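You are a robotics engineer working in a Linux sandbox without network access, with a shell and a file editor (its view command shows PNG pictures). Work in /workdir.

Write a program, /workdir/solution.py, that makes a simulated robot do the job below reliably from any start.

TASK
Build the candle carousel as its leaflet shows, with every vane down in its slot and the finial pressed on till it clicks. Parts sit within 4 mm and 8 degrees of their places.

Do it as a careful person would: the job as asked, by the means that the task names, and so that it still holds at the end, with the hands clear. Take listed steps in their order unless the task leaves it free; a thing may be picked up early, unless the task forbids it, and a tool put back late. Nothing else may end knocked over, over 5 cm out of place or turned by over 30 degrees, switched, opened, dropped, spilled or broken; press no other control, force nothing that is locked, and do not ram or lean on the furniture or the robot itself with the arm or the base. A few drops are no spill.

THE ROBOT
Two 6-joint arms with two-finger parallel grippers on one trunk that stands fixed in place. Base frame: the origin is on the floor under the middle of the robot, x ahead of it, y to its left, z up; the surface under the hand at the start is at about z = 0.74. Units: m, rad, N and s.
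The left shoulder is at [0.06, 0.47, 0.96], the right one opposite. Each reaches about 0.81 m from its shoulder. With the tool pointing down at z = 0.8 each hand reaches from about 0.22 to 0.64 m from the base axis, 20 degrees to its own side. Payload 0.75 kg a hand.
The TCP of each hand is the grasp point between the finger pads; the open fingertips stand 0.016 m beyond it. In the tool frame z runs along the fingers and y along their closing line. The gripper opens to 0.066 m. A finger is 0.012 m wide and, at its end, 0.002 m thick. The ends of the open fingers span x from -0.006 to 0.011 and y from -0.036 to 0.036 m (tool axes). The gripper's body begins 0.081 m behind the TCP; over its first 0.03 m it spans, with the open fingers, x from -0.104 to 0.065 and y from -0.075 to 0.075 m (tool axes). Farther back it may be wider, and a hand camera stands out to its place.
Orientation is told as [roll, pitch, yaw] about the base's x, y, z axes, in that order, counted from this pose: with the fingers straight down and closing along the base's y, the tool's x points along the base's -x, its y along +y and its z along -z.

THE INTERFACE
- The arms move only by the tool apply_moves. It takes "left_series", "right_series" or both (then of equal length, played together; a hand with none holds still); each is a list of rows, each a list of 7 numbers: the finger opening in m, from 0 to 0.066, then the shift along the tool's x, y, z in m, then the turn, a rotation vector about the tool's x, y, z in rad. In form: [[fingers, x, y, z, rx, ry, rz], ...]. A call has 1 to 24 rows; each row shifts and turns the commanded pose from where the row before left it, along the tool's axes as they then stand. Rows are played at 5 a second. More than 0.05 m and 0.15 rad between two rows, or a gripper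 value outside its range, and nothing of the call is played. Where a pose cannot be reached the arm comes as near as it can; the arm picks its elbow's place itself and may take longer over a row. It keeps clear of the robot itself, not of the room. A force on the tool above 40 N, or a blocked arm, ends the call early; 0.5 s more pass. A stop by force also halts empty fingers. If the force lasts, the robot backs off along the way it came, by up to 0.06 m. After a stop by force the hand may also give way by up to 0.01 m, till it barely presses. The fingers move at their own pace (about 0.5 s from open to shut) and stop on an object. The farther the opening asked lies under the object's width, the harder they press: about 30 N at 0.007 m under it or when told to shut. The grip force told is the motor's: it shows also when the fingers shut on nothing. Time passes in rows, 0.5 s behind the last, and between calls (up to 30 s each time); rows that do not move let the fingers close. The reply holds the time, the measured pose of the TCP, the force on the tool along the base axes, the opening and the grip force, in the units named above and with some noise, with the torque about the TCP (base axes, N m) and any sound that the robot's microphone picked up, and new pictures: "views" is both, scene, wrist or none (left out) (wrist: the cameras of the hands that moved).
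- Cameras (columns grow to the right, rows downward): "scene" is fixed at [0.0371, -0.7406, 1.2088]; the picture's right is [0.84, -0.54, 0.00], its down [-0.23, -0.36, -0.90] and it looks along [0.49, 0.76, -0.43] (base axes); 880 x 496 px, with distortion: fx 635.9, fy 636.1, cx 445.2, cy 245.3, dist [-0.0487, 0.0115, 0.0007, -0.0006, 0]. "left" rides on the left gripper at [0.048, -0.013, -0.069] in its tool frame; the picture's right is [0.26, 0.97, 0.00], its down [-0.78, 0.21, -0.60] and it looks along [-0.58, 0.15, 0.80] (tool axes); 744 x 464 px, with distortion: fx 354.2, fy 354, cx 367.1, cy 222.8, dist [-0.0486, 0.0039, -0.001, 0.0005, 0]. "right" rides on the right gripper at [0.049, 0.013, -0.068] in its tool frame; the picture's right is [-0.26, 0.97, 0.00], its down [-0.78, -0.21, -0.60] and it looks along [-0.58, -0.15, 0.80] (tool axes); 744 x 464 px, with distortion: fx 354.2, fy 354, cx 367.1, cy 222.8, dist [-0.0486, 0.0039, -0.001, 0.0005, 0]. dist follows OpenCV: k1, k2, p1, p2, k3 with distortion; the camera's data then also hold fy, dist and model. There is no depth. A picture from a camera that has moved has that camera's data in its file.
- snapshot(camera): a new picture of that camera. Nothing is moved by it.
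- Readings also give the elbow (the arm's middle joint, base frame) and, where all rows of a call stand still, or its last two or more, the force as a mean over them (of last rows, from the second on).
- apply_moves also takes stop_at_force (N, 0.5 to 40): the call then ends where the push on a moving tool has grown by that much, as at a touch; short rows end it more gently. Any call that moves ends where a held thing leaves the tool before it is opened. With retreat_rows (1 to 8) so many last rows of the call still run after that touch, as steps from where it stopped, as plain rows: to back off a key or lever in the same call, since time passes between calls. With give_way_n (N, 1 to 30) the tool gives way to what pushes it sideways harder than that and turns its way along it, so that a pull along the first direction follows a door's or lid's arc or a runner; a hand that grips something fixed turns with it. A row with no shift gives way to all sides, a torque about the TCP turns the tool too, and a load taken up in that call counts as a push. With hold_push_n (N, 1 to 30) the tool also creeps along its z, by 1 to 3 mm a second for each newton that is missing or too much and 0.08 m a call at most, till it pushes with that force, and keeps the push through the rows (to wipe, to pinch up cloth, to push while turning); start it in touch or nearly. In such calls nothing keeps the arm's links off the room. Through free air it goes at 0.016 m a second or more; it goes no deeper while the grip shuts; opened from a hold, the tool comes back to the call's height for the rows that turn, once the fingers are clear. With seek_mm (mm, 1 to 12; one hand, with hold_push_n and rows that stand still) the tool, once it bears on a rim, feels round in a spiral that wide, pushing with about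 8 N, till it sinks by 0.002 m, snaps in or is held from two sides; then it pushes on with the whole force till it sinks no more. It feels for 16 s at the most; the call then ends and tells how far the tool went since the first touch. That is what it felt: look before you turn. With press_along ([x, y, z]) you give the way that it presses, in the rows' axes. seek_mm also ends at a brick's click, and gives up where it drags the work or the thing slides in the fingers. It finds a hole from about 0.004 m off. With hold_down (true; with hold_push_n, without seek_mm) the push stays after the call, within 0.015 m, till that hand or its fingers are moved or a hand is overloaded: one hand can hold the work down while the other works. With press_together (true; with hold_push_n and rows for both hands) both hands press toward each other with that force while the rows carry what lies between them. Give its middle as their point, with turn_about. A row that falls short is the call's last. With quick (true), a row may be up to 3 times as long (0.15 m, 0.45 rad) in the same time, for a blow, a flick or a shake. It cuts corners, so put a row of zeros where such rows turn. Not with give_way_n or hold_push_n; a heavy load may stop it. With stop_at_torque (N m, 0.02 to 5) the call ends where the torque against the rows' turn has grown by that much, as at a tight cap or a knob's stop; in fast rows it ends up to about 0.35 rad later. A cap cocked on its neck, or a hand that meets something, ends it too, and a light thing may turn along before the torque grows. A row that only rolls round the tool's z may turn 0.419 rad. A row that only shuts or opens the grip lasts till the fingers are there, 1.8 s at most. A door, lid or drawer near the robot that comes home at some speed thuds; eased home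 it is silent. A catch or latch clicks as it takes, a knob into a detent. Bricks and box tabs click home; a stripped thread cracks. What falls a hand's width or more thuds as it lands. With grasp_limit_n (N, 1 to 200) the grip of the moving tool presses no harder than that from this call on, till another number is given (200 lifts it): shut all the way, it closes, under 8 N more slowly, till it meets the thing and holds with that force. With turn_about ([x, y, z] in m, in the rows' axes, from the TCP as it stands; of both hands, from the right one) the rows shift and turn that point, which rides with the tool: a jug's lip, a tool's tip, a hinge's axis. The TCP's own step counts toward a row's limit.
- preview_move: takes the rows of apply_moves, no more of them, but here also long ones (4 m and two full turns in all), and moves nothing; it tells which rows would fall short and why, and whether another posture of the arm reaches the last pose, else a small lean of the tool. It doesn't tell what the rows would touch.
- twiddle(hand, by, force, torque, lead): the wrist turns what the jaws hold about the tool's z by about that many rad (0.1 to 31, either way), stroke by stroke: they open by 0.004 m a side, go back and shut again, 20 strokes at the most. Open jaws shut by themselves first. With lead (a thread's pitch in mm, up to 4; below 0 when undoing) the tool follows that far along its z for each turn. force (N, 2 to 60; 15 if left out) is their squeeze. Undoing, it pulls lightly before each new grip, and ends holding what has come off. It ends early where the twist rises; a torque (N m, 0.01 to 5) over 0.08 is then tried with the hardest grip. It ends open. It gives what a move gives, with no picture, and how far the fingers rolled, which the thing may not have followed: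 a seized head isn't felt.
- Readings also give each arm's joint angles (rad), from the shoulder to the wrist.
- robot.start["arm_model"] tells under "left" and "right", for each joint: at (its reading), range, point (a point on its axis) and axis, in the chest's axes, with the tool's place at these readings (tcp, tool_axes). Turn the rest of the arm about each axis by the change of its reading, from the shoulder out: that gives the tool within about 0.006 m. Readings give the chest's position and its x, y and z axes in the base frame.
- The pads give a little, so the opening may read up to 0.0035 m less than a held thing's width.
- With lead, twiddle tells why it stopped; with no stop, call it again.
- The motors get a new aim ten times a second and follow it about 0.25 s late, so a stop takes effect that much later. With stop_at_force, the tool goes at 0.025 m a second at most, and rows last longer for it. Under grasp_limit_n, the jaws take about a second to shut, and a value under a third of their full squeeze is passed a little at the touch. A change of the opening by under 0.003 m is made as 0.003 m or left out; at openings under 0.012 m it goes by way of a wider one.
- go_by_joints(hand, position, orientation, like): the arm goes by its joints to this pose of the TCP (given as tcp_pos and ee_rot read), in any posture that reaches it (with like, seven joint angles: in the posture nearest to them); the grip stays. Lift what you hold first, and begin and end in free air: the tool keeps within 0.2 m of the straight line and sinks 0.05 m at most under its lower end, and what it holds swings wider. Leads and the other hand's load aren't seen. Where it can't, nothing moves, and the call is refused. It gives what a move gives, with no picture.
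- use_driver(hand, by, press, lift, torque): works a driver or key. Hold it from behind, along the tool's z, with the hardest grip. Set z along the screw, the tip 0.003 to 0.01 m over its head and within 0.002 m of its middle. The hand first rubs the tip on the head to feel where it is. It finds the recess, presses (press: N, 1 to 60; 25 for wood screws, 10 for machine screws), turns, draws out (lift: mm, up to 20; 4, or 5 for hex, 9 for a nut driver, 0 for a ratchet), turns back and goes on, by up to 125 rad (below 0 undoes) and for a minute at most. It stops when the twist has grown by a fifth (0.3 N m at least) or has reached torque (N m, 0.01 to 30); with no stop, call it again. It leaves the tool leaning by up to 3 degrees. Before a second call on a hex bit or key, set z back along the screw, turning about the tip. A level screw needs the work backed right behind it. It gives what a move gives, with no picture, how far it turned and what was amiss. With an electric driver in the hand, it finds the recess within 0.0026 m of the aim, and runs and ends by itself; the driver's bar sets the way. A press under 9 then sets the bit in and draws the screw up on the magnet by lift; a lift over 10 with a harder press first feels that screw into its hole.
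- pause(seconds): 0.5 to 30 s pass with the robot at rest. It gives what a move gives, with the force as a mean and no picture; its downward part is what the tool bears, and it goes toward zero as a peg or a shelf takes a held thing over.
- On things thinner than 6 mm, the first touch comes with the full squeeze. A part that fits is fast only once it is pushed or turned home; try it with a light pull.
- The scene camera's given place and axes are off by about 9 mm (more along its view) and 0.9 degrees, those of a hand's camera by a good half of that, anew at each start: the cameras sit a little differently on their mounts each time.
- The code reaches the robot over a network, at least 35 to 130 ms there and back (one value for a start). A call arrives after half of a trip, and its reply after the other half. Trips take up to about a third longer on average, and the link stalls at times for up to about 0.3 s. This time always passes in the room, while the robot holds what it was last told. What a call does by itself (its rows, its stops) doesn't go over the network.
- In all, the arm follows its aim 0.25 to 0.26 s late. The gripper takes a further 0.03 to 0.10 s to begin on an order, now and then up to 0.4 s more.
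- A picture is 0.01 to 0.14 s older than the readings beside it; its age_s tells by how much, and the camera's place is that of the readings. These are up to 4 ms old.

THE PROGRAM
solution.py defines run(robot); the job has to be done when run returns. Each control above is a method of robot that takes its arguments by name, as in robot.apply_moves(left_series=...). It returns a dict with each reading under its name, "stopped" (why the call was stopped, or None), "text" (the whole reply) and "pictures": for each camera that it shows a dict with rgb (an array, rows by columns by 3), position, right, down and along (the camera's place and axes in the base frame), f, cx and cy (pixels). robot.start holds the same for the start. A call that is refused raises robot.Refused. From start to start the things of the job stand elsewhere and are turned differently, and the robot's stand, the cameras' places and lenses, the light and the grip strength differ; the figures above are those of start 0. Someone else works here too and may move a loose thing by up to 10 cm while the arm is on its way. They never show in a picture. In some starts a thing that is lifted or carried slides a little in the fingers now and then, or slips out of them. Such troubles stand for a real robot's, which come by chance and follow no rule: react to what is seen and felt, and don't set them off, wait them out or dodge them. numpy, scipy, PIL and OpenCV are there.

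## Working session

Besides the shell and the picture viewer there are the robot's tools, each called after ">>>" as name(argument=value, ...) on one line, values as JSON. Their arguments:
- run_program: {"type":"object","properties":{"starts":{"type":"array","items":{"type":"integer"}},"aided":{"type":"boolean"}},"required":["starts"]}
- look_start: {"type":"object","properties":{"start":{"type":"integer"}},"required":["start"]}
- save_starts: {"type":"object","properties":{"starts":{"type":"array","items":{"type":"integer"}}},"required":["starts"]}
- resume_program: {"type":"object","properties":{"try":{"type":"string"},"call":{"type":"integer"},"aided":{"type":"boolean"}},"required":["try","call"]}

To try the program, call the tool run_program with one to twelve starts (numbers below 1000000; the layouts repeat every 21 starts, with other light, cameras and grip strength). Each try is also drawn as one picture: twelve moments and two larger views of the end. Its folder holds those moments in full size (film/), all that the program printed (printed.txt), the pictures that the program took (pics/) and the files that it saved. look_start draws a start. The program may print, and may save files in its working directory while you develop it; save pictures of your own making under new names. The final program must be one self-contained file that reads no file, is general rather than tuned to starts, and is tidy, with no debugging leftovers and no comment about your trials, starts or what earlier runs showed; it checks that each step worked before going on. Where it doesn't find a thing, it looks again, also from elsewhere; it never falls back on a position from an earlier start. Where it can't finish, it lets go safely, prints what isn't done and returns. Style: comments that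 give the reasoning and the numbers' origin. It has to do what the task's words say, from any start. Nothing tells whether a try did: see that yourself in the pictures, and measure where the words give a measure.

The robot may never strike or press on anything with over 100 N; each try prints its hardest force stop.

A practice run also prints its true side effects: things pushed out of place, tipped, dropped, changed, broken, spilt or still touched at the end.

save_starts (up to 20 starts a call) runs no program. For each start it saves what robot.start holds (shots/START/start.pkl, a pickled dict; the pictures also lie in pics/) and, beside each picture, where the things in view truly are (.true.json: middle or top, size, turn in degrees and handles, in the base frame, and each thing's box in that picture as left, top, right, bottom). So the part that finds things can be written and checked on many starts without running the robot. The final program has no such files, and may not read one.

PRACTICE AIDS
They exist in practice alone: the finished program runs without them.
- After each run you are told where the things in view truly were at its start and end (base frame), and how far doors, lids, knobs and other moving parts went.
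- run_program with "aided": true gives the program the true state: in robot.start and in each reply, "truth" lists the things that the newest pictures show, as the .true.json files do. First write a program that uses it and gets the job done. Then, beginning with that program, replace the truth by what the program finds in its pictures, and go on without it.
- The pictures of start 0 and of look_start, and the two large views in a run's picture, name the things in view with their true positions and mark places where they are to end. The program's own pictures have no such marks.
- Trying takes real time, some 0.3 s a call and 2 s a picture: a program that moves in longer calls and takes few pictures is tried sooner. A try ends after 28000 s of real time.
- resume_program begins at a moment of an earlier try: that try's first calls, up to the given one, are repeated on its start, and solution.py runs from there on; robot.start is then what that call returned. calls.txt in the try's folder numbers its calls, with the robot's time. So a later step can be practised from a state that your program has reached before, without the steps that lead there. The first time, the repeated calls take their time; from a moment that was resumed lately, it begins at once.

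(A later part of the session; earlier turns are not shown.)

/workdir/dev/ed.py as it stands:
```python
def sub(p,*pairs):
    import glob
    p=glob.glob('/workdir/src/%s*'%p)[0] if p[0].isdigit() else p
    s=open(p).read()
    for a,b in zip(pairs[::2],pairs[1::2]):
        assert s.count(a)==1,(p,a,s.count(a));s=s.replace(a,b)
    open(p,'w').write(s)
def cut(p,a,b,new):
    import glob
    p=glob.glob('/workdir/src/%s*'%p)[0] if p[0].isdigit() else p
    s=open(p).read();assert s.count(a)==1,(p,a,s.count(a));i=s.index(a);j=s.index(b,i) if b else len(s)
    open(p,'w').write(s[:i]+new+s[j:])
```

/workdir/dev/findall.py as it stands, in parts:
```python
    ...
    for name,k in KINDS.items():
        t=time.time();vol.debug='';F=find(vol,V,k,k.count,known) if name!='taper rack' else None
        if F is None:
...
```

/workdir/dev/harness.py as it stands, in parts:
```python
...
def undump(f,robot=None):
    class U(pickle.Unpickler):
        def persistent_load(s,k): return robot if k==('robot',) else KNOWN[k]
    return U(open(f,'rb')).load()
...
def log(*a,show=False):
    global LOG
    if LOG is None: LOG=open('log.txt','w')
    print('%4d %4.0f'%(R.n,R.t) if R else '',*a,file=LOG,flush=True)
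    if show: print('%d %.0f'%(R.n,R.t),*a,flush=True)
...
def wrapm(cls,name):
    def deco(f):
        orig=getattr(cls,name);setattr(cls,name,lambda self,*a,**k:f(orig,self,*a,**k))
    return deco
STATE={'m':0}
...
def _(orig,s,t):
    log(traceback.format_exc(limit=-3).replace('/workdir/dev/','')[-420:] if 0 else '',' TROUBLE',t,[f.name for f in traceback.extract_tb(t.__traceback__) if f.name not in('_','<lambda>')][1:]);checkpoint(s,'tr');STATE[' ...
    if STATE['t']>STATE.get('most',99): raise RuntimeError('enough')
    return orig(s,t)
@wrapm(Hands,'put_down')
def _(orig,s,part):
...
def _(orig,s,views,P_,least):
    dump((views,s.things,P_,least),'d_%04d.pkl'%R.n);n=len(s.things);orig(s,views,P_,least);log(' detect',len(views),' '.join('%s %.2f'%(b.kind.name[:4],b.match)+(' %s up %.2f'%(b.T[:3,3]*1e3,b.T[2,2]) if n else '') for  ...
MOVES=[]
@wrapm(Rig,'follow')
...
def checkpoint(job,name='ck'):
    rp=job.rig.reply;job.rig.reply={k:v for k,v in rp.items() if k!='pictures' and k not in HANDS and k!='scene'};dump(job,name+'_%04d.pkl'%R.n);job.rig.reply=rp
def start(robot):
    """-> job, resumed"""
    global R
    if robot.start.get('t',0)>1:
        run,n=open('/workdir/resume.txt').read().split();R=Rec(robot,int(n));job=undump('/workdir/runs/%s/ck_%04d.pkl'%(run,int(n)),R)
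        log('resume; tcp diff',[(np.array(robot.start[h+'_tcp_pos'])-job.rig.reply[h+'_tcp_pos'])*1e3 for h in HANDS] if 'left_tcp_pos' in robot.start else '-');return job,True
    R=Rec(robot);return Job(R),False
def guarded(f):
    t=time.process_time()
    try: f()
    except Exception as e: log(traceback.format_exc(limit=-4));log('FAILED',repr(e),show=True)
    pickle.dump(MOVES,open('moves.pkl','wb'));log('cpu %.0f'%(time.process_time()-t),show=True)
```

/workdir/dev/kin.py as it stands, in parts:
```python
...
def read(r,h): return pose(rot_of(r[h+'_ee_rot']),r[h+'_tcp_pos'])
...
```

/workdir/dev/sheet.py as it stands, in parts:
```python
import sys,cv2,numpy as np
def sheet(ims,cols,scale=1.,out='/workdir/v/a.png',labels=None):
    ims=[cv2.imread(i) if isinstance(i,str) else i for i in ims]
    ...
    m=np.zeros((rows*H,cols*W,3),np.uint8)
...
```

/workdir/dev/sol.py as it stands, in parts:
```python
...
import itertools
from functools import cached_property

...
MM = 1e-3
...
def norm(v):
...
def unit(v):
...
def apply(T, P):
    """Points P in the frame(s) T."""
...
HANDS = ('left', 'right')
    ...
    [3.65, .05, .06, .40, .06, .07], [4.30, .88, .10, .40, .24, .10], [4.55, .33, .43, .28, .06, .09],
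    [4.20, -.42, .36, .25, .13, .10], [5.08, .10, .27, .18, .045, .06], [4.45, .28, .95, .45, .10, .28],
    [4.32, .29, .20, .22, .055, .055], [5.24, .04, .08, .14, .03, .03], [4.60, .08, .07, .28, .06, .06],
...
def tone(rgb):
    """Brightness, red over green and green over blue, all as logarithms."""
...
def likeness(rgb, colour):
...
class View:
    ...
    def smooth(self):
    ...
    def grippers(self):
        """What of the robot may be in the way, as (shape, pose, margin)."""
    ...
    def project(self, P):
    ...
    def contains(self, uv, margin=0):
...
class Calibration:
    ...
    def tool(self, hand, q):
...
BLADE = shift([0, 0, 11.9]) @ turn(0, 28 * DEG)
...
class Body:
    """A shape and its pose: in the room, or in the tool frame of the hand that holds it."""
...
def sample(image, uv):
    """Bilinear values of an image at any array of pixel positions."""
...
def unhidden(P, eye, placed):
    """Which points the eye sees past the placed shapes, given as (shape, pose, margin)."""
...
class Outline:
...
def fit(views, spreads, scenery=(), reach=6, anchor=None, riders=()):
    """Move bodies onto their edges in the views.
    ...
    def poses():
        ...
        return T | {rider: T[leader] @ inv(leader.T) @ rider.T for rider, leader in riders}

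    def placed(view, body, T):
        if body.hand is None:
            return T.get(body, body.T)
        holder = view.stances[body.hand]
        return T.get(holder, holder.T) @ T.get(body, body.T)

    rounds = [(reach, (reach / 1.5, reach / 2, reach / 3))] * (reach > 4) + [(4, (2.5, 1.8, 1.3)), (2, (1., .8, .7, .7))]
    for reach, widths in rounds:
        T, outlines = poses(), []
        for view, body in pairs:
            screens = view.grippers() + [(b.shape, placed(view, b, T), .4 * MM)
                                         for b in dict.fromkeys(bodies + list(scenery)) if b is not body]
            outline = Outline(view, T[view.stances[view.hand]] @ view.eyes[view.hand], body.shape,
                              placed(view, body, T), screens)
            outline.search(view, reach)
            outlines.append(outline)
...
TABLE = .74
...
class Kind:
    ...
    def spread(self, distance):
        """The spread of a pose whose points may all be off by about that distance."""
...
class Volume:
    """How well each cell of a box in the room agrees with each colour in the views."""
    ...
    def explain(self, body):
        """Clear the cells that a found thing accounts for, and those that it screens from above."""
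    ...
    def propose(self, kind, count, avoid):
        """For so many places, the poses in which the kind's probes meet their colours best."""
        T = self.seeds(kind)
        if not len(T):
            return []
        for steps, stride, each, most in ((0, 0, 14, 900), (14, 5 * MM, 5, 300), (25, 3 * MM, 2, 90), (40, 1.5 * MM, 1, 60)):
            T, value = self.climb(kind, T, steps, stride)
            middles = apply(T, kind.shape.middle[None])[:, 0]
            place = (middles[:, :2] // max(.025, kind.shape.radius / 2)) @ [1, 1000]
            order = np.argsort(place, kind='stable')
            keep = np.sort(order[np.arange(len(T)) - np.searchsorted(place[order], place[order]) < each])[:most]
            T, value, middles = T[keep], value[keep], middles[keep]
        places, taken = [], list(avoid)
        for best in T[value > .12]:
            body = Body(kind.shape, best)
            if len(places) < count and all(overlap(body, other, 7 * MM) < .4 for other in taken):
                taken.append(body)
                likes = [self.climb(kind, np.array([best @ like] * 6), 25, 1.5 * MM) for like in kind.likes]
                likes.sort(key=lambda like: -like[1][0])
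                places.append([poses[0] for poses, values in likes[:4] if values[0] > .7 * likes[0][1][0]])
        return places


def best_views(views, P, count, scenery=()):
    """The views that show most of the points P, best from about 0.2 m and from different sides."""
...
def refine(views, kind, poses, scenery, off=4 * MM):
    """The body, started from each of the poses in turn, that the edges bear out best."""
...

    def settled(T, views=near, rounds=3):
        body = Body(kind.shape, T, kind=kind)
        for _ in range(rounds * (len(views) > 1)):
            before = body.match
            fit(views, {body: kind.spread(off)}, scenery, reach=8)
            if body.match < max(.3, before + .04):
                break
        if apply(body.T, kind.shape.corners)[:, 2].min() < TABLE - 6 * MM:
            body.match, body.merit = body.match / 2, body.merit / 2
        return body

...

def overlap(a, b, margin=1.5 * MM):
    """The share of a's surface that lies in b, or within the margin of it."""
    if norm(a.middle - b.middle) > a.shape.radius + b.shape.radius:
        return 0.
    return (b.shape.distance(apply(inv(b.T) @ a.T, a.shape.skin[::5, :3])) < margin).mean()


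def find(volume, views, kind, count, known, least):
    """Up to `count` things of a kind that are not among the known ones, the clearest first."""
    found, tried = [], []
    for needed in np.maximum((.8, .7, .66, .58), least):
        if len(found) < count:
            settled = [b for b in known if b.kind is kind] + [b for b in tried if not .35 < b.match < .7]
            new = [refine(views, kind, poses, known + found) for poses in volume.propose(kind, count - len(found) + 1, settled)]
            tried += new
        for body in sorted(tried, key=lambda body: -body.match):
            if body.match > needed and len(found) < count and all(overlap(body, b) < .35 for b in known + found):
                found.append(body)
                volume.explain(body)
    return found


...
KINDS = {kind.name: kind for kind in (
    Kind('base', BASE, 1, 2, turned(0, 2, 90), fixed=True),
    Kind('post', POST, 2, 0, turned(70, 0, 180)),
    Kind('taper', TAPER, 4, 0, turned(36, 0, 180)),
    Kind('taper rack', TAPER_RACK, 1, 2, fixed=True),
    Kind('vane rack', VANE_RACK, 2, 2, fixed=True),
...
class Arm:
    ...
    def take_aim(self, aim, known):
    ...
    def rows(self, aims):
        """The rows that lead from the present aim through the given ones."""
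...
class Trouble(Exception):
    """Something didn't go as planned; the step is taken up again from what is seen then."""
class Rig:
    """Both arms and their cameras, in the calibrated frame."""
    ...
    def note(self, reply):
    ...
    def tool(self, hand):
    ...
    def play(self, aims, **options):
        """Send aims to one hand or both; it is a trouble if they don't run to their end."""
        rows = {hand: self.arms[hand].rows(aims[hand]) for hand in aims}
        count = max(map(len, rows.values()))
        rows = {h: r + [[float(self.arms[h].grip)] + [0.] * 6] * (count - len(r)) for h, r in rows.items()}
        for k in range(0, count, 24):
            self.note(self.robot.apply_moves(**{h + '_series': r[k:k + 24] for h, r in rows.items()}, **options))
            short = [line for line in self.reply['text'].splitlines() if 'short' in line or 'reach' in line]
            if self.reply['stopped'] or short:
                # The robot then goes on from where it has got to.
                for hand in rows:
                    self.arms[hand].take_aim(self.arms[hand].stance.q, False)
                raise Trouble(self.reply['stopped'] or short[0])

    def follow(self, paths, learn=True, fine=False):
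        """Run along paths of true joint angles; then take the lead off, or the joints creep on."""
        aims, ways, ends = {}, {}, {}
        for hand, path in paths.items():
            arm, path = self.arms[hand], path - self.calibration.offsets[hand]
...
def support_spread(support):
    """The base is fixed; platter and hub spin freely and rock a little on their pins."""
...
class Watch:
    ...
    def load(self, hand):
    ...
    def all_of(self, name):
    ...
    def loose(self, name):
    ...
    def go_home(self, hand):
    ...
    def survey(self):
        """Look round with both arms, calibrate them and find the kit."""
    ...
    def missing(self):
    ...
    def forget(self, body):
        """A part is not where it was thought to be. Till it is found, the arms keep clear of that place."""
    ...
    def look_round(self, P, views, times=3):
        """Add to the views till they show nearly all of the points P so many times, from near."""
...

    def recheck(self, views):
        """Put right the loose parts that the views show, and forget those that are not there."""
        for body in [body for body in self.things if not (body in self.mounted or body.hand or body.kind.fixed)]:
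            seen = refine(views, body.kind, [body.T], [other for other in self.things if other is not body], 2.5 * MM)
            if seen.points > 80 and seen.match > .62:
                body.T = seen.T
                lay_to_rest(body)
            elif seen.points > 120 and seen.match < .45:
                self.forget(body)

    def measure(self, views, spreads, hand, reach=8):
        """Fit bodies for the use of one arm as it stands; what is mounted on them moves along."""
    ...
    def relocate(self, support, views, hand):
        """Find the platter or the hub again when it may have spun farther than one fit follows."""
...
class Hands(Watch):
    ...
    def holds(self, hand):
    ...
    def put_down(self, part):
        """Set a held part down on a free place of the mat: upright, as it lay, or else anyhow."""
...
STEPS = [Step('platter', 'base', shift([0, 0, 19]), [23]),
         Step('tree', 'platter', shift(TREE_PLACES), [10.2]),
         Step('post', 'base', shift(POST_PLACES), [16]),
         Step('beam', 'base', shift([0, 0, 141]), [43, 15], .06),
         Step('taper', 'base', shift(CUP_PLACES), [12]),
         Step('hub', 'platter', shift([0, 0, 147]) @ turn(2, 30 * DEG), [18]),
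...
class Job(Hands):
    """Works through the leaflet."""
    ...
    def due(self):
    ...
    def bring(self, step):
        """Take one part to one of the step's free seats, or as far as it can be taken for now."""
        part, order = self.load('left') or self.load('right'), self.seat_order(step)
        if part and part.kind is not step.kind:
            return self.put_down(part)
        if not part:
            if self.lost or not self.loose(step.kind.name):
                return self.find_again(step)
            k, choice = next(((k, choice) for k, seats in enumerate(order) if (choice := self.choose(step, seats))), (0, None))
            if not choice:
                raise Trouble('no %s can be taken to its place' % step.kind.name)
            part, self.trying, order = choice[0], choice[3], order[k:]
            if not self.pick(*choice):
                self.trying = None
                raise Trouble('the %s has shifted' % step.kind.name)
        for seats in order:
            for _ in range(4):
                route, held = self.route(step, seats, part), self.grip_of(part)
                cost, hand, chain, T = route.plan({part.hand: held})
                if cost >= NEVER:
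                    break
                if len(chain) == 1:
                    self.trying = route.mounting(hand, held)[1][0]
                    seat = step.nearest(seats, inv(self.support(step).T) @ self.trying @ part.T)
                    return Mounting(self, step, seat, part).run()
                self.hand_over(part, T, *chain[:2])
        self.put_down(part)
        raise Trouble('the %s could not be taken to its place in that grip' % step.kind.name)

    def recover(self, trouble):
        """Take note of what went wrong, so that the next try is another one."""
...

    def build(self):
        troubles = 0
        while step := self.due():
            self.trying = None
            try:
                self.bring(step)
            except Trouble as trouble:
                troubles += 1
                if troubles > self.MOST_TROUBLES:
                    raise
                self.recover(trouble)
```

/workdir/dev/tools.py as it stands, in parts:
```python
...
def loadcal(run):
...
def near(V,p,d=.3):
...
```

View /workdir/v/a.png

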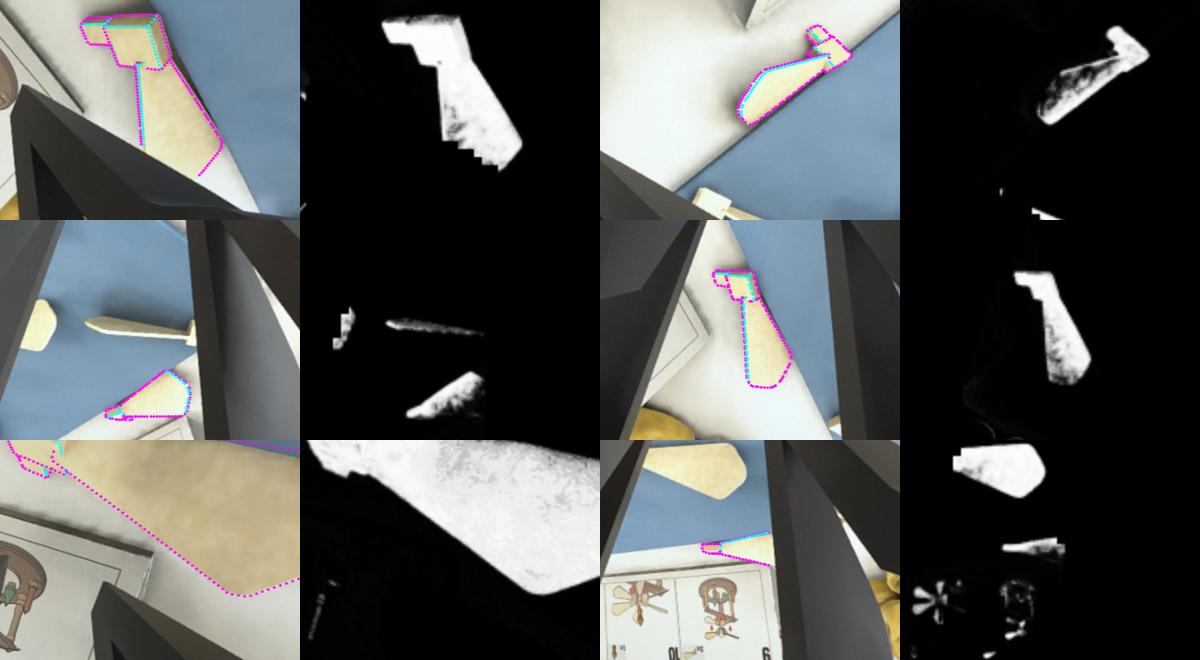

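```bash
cd /workdir && cat > /tmp/a.py <<'EOF'
from harness import *
import tools
np.set_printoptions(precision=2)
# tones of vane interiors and of the white table, over the surveys
C=[];W=[]
for s in range(12):
    cal,V,tr=tools.loadcal(f'008_start{s}');F=pickle.load(open(f'runs/008_start{s}/found.pkl','rb'))
    pl=[(KINDS[n].shape,T,0.) for n,T,m in F]
    for v in V:
        eye=v.T[:3,3]
        for n,T,m in F:
            if n=='vane' and m>.8:
                P=apply(T@BLADE*1,np.c_[np.random.uniform(40,70,20),np.random.uniform(-7,7,20),np.zeros(20)]*MM*0+0) if 0 else apply(T,apply(BLADE,np.c_[np.random.uniform(40,70,20),np.random.uniform(-7,7,20),np.zeros(20)])*MM)
                if abs(unit(P[0]-eye)@(T@BLADE)[:3,2])<.4 or norm(P[0]-eye)>.45: continue
                ok=v.contains(v.project(P),4)&unhidden(P,eye,v.grippers()+[p for p in pl if p[1] is not T])
                if ok.any(): C.append(np.c_[tone(sample(v.smooth,v.project(P[ok]))),sample(v.rgb,v.project(P[ok])),likeness(sample(v.smooth,v.project(P[ok])),CREAM)])
        t=tone(v.smooth[::9,::9].reshape(-1,3));W.append(t[(t[:,0]>5.05)&(t[:,1]>-.05)])
C=np.vstack(C);W=np.vstack(W)
for lo,hi in ((4,4.8),(4.8,5),(5,5.1),(5.1,5.2),(5.2,5.3),(5.3,6)):
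    c=C[(C[:,0]>lo)&(C[:,0]<hi)];print(lo,len(c),np.percentile(c[:,1],(5,50,95)),np.percentile(c[:,2],(5,25,50,95)),np.median(c[:,3:6],0),c[:,6].mean())
print(np.histogram(W[:,2],np.arange(-.04,.34,.02))[0]*1000//len(W))
EOF
./py /tmp/a.py
```

```text
4 69 [0.08 0.15 0.21] [0.23 0.31 0.32 0.38] [154. 131.  91.] 0.5140096618357487
4.8 977 [0.11 0.13 0.16] [0.26 0.29 0.3  0.35] [187. 163. 116.] 0.9477953719870754
5 667 [0.09 0.13 0.15] [0.26 0.28 0.29 0.33] [212. 182. 131.] 0.9834435723314814
5.1 1995 [-0.01  0.12  0.14] [0.22 0.27 0.28 0.31] [234. 209. 154.] 0.9547810703228661
5.2 2431 [0.03 0.1  0.12] [0.19 0.24 0.27 0.3 ] [239. 219. 165.] 0.9655302022084028
5.3 197 [0.03 0.07 0.1 ] [0.19 0.22 0.24 0.27] [239. 221. 173.] 0.932994923857868
[  2   6  17  17  43 189 447 187  14   6   4   4   6   8  11  12   9   4]
```

```bash
cd /workdir && cat > /tmp/e1.py <<'EOF'
from ed import sub,cut
sub('15',"[5.08, .10, .27, .18, .045, .06]","[5.12, .10, .27, .20, .05, .062]")
cut('55',"    def settled(T, views=near, rounds=3):","def overlap(",'''    def settled(T, views=near, reaches=(8, 8, 8)):
        body = Body(kind.shape, T, kind=kind)
        for reach in reaches * (len(views) > 1):
            before = body.match
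            fit(views, {body: kind.spread(off * reach / 8)}, scenery, reach)
            if body.match < max(.3, before + .04):
                break
        if apply(body.T, kind.shape.corners)[:, 2].min() < TABLE - 6 * MM:
            body.match, body.merit = body.match / 2, body.merit / 2
        return body

    def best_of(bodies, count=1):
        return sorted(bodies, key=lambda body: -body.merit)[:count]

    best, = best_of(map(settled, poses[:3]))
    for others in (poses, None):
        if best.match < .8 and (others or best.match > .4):
            rough = [settled(T, near[:3], (20,)) for T in others or best.T @ np.array(kind.likes)]
            best, = best_of([best] + [settled(body.T) for body in best_of(rough, 3)])
    return best


''')
sub('55',"in likes[:4] if values[0] > .7 * likes[0][1][0]])","in likes if values[0] > .55 * likes[0][1][0]])")
sub('50',"""    rounds = [(reach, (reach / 1.5, reach / 2, reach / 3))] * (reach > 4) + [(4, (2.5, 1.8, 1.3)), (2, (1., .8, .7, .7))]
""","""    rounds = [(r, (r / 1.5, r / 2, r / 3)) for r in (reach, reach // 2) if r > 4 + 2 * (r < reach)]
    rounds += [(4, (2.5, 1.8, 1.3)), (2, (1., .8, .7, .7))]
""")
EOF
./py /tmp/e1.py; cat > /tmp/a.py <<'EOF'
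from harness import *
kind=KINDS['vane'];p=np.array([.657,.253,.749])
for n in (692,853,1041):
    views,things,P,least=undump('runs/021_start2/d_%04d.pkl'%n)
    vol=Volume(views,(.55,.15,TABLE-.009),(.78,.36,.9))
    for b in things:
        if not b.hand: vol.explain(b)
    for _ in range(3):
      for ps in vol.propose(kind,2,[b for b in things if b.kind is kind]):
        t=time.time();b=refine(views,kind,ps,things)
        print(n,len(ps),b.middle*1e3,b.T[2,:3],'%.2f %.1fs'%(b.match,time.time()-t))
EOF
./py /tmp/a.py; sed -i 's/F=find(vol,V,k,k.count,known)/F=find(vol,V,k,k.count,known,.62)/' dev/findall.py; (./py dev/findall.py 0 1 2 3 4 5 > /tmp/o1 & sleep 3; ./py dev/findall.py 6 7 8 9 10 11; wait; cat /tmp/o1)
```

```text
692 23 [657.8 253.6 748.6] [ 0.  -0.9  0.4] 0.69 3.2s
692 24 [596.4 286.6 772.1] [-0.2 -0.3  0.9] 0.50 2.9s
692 23 [657.9 253.7 748.6] [ 0.  -0.9  0.4] 0.69 2.9s
692 11 [727.7 223.3 787.5] [-0.3  0.9  0.2] 0.64 2.1s
692 24 [657.7 253.5 748.7] [ 0.  -0.9  0.4] 0.69 3.3s
692 23 [590.  287.1 773.3] [-0.1 -0.3  0.9] 0.53 2.9s
853 24 [658.  254.2 747.3] [ 0.  -0.9  0.3] 0.80 3.1s
853 17 [667.3 248.3 757.2] [-0.  -0.2 -1. ] 0.20 1.2s
853 24 [658.  254.2 747.3] [ 0.  -0.9  0.3] 0.80 3.3s
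853 20 [632.  247.3 758. ] [-0.5 -0.8  0.4] 0.23 1.3s
853 24 [658.  254.2 747.3] [ 0.  -0.9  0.3] 0.79 3.2s
853 24 [643.1 255.8 758.1] [-0.4 -0.8  0.5] 0.17 1.5s
1041 24 [657.9 254.4 747.9] [ 0.  -0.9  0.3] 0.81 1.8s
1041 24 [567.5 314.7 791.7] [ 0.6 -0.2 -0.8] 0.21 1.4s
1041 24 [657.9 254.4 747.9] [ 0.  -0.9  0.3] 0.81 1.8s
1041 18 [681.7 224.2 737.3] [-0.3 -0.9  0.3] 0.11 1.2s
1041 24 [657.9 254.4 747.9] [ 0.  -0.9  0.3] 0.83 1.8s
1041 24 [554.2 290.9 769.8] [-0.4  0.7 -0.6] 0.06 1.5s
   6 hub        1.0 1 miss 1 
   6 finial     4.6 0 miss 0 
6 vol 7 0.92 0.85 0.82 0.85 0.72 0.88 1.00 0.86 0.74 1.00 0.84 t 30
   7 taper      3.1 4 miss 1 
   7 tree       3.3 3 miss 1 
   7 vane       5.3 6 miss 2 
7 vol 7 0.89 0.83 0.80 0.81 0.80 0.88 0.94 0.88 0.71 0.81 0.82 t 29
8 vol 7 0.91 0.83 0.79 0.82 0.78 0.91 0.97 0.88 0.71 0.80 0.77 t 34
   9 vane       12.7 5 miss 0 
9 vol 7 0.88 0.87 0.80 0.90 0.76 0.93 0.94 0.91 0.73 0.86 0.91 t 35
10 vol 6 0.94 0.88 0.81 0.90 0.87 0.93 0.94 0.91 0.66 0.85 0.88 t 26
11 vol 6 0.92 0.89 0.80 0.90 0.87 0.94 0.97 0.93 0.71 0.80 0.89 t 26
0 vol 7 0.91 0.87 0.81 0.94 0.81 0.90 0.99 0.97 0.79 0.81 0.89 t 26
1 vol 6 0.93 0.87 0.80 0.91 0.84 0.91 0.97 0.88 0.71 0.66 0.83 t 34
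2 vol 7 0.90 0.82 0.80 0.89 0.70 0.90 0.97 0.93 0.77 0.81 0.85 t 29
3 vol 6 0.91 0.81 0.79 0.86 0.90 0.91 0.97 0.88 0.71 0.79 0.87 t 26
4 vol 6 0.87 0.80 0.79 0.86 0.78 0.92 0.97 0.83 0.68 0.91 0.91 t 27
   5 hub        1.1 1 miss 1 
5 vol 6 0.95 0.90 0.82 0.90 0.63 0.92 0.99 0.89 0.71 0.86 0.85 t 33
```

```bash
cd /workdir && cat > /tmp/e1.py <<'EOF'
from ed import sub,cut
sub('55',"if body.match > needed and len(found) < count and all(overlap(body, b) < .35 for b in known + found):",
"if (body.match > needed and body.points > 60 and len(found) < count\n                    and all(overlap(body, other) < .35 for other in known + found)):")
sub('60',"""            self.note(self.robot.apply_moves(**{h + '_series': r[k:k + 24] for h, r in rows.items()}, **options))
            short = [line for line in self.reply['text'].splitlines() if 'short' in line or 'reach' in line]
            if self.reply['stopped'] or short:
                # The robot then goes on from where it has got to.
                for hand in rows:
                    self.arms[hand].take_aim(self.arms[hand].stance.q, False)
                raise Trouble(self.reply['stopped'] or short[0])
""","""            try:
                self.note(self.robot.apply_moves(**{h + '_series': r[k:k + 24] for h, r in rows.items()}, **options))
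                fault = self.reply['stopped'] or next(
                    (line for line in self.reply['text'].splitlines() if 'short' in line or 'reach' in line), None)
            except self.robot.Refused as refusal:
                fault = 'a move was refused (%s)' % refusal
            if fault:
                # The robot then goes on from where it has got to.
                for hand in rows:
                    self.arms[hand].take_aim(self.arms[hand].stance.q, False)
                raise Trouble(fault)
""")
sub('90',"""            if not choice:
                raise Trouble""","""            if not choice:
                self.look_closer(self.loose(step.kind.name))
                raise Trouble""")
cut('90',"    def build(self):",None,'''    def inspect(self):
        """Look at the finished carousel from several sides; what isn't seen in its place is looked for anew."""
        parts, views = [body for body in self.mounted if body.kind.name in ('tree', 'taper', 'vane', 'finial')], []
        self.look_round(np.array([body.middle for body in parts]), views, 3)
        for name in ('platter', 'hub'):
            support, = self.all_of(name)
            near = best_views(views, apply(support.T, support.kind.marks), 4)
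            if near:
                self.measure(near, {support: 2 * support_spread(support)}, near[0].hand, 12)
                self.relocate(support, near, near[0].hand)
        for part in parts:
            others = [body for body in self.things if body is not part]
            seen, near = Body(part.shape, part.T), best_views(views, apply(part.T, part.kind.marks), 4, others)
            if near:
                fit(near, {seen: part.kind.spread(2 * MM)}, others, 8)
            if seen.points > 100 and seen.match < .4:
                self.forget(part)

    def build(self):
        """Do what is due till all is done and has been inspected."""
        troubles, inspected = 0, False
        while (step := self.due()) or not inspected:
            self.trying = None
            try:
                if step:
                    self.bring(step)
                else:
                    inspected = True
                    self.inspect()
            except Trouble as trouble:
                troubles += 1
                if troubles > self.MOST_TROUBLES:
                    raise
                self.recover(trouble)

    def finish(self):
        """Put down what is still held, take the hands away and tell what is left to do."""
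        for hand in HANDS:
            with suppress(Trouble):
                if self.load(hand) and self.holds(hand):
                    self.put_down(self.load(hand))
            with suppress(Trouble):
                self.go_home(hand)
        done = [body.kind.name for body in self.mounted]
        left = [name for name in dict.fromkeys(step.kind.name for step in STEPS) if done.count(name) < KINDS[name].count]
        print('Not done: %s.' % ', '.join(left) if left else 'The carousel is built.')


def run(robot):
    job = Job(robot)
    try:
        job.survey()
        job.build()
    except Trouble as trouble:
        print('Giving up, since %s.' % trouble)
    job.finish()
''')
sub('10',"from functools","from contextlib import suppress\nfrom functools")
sub('85',"""    def recheck(self, views):
""","""    def look_closer(self, parts):
        views = []
        for part in parts:
            self.look_round(apply(part.T, part.kind.marks), views)
        self.recheck(views)

    def recheck(self, views):
""")
EOF
./py /tmp/e1.py; cat > dev/main_solution.py <<'EOF'
import sys;sys.path.insert(0,'/workdir/dev')
from harness import *
def run(robot):
    job,resumed=start(robot);STATE['most']=8;STATE['quiet']=True
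    def f():
        if not resumed: job.survey()
        job.build();job.finish()
    guarded(f)
    log('mounted',len(job.mounted)-1,'troubles',STATE.get('t',0),show=True)
EOF
cp dev/main_solution.py solution.py; python - <<'EOF'
s=open('/workdir/dev/harness.py').read()
s=s.replace("""    return orig(s,t)
@wrapm(Hands,'put_down')""","""    import contextlib
    with contextlib.redirect_stdout(io.StringIO()): return orig(s,t)
@wrapm(Hands,'put_down')""").replace("s.missing(),show=bool(n))","s.missing())")
s=s.replace("MOVES=[]","""@wrapm(Rig,'press')
def _(orig,s,hand,goal,point,F):
    orig(s,hand,goal,point,F);log('   press',F,'F',np.array(s.reply[hand+'_ft_force']),(s.tool(hand)-goal)[:3,3]*1e3,'snaps',s.snaps)
@wrapm(Job,'inspect')
def _(orig,s):
    checkpoint(s);log(' inspect');return orig(s)
Rig.snaps=0
MOVES=[]""")
open('/workdir/dev/harness.py','w').write(s)
EOF
./py -c "import harness"; du -sh runs/016_start2 runs; df -h /workdir | tail -1
```

```text
50M	runs/016_start2
896M	runs
/dev/vda        252G  2.5G   79G   4% /
```

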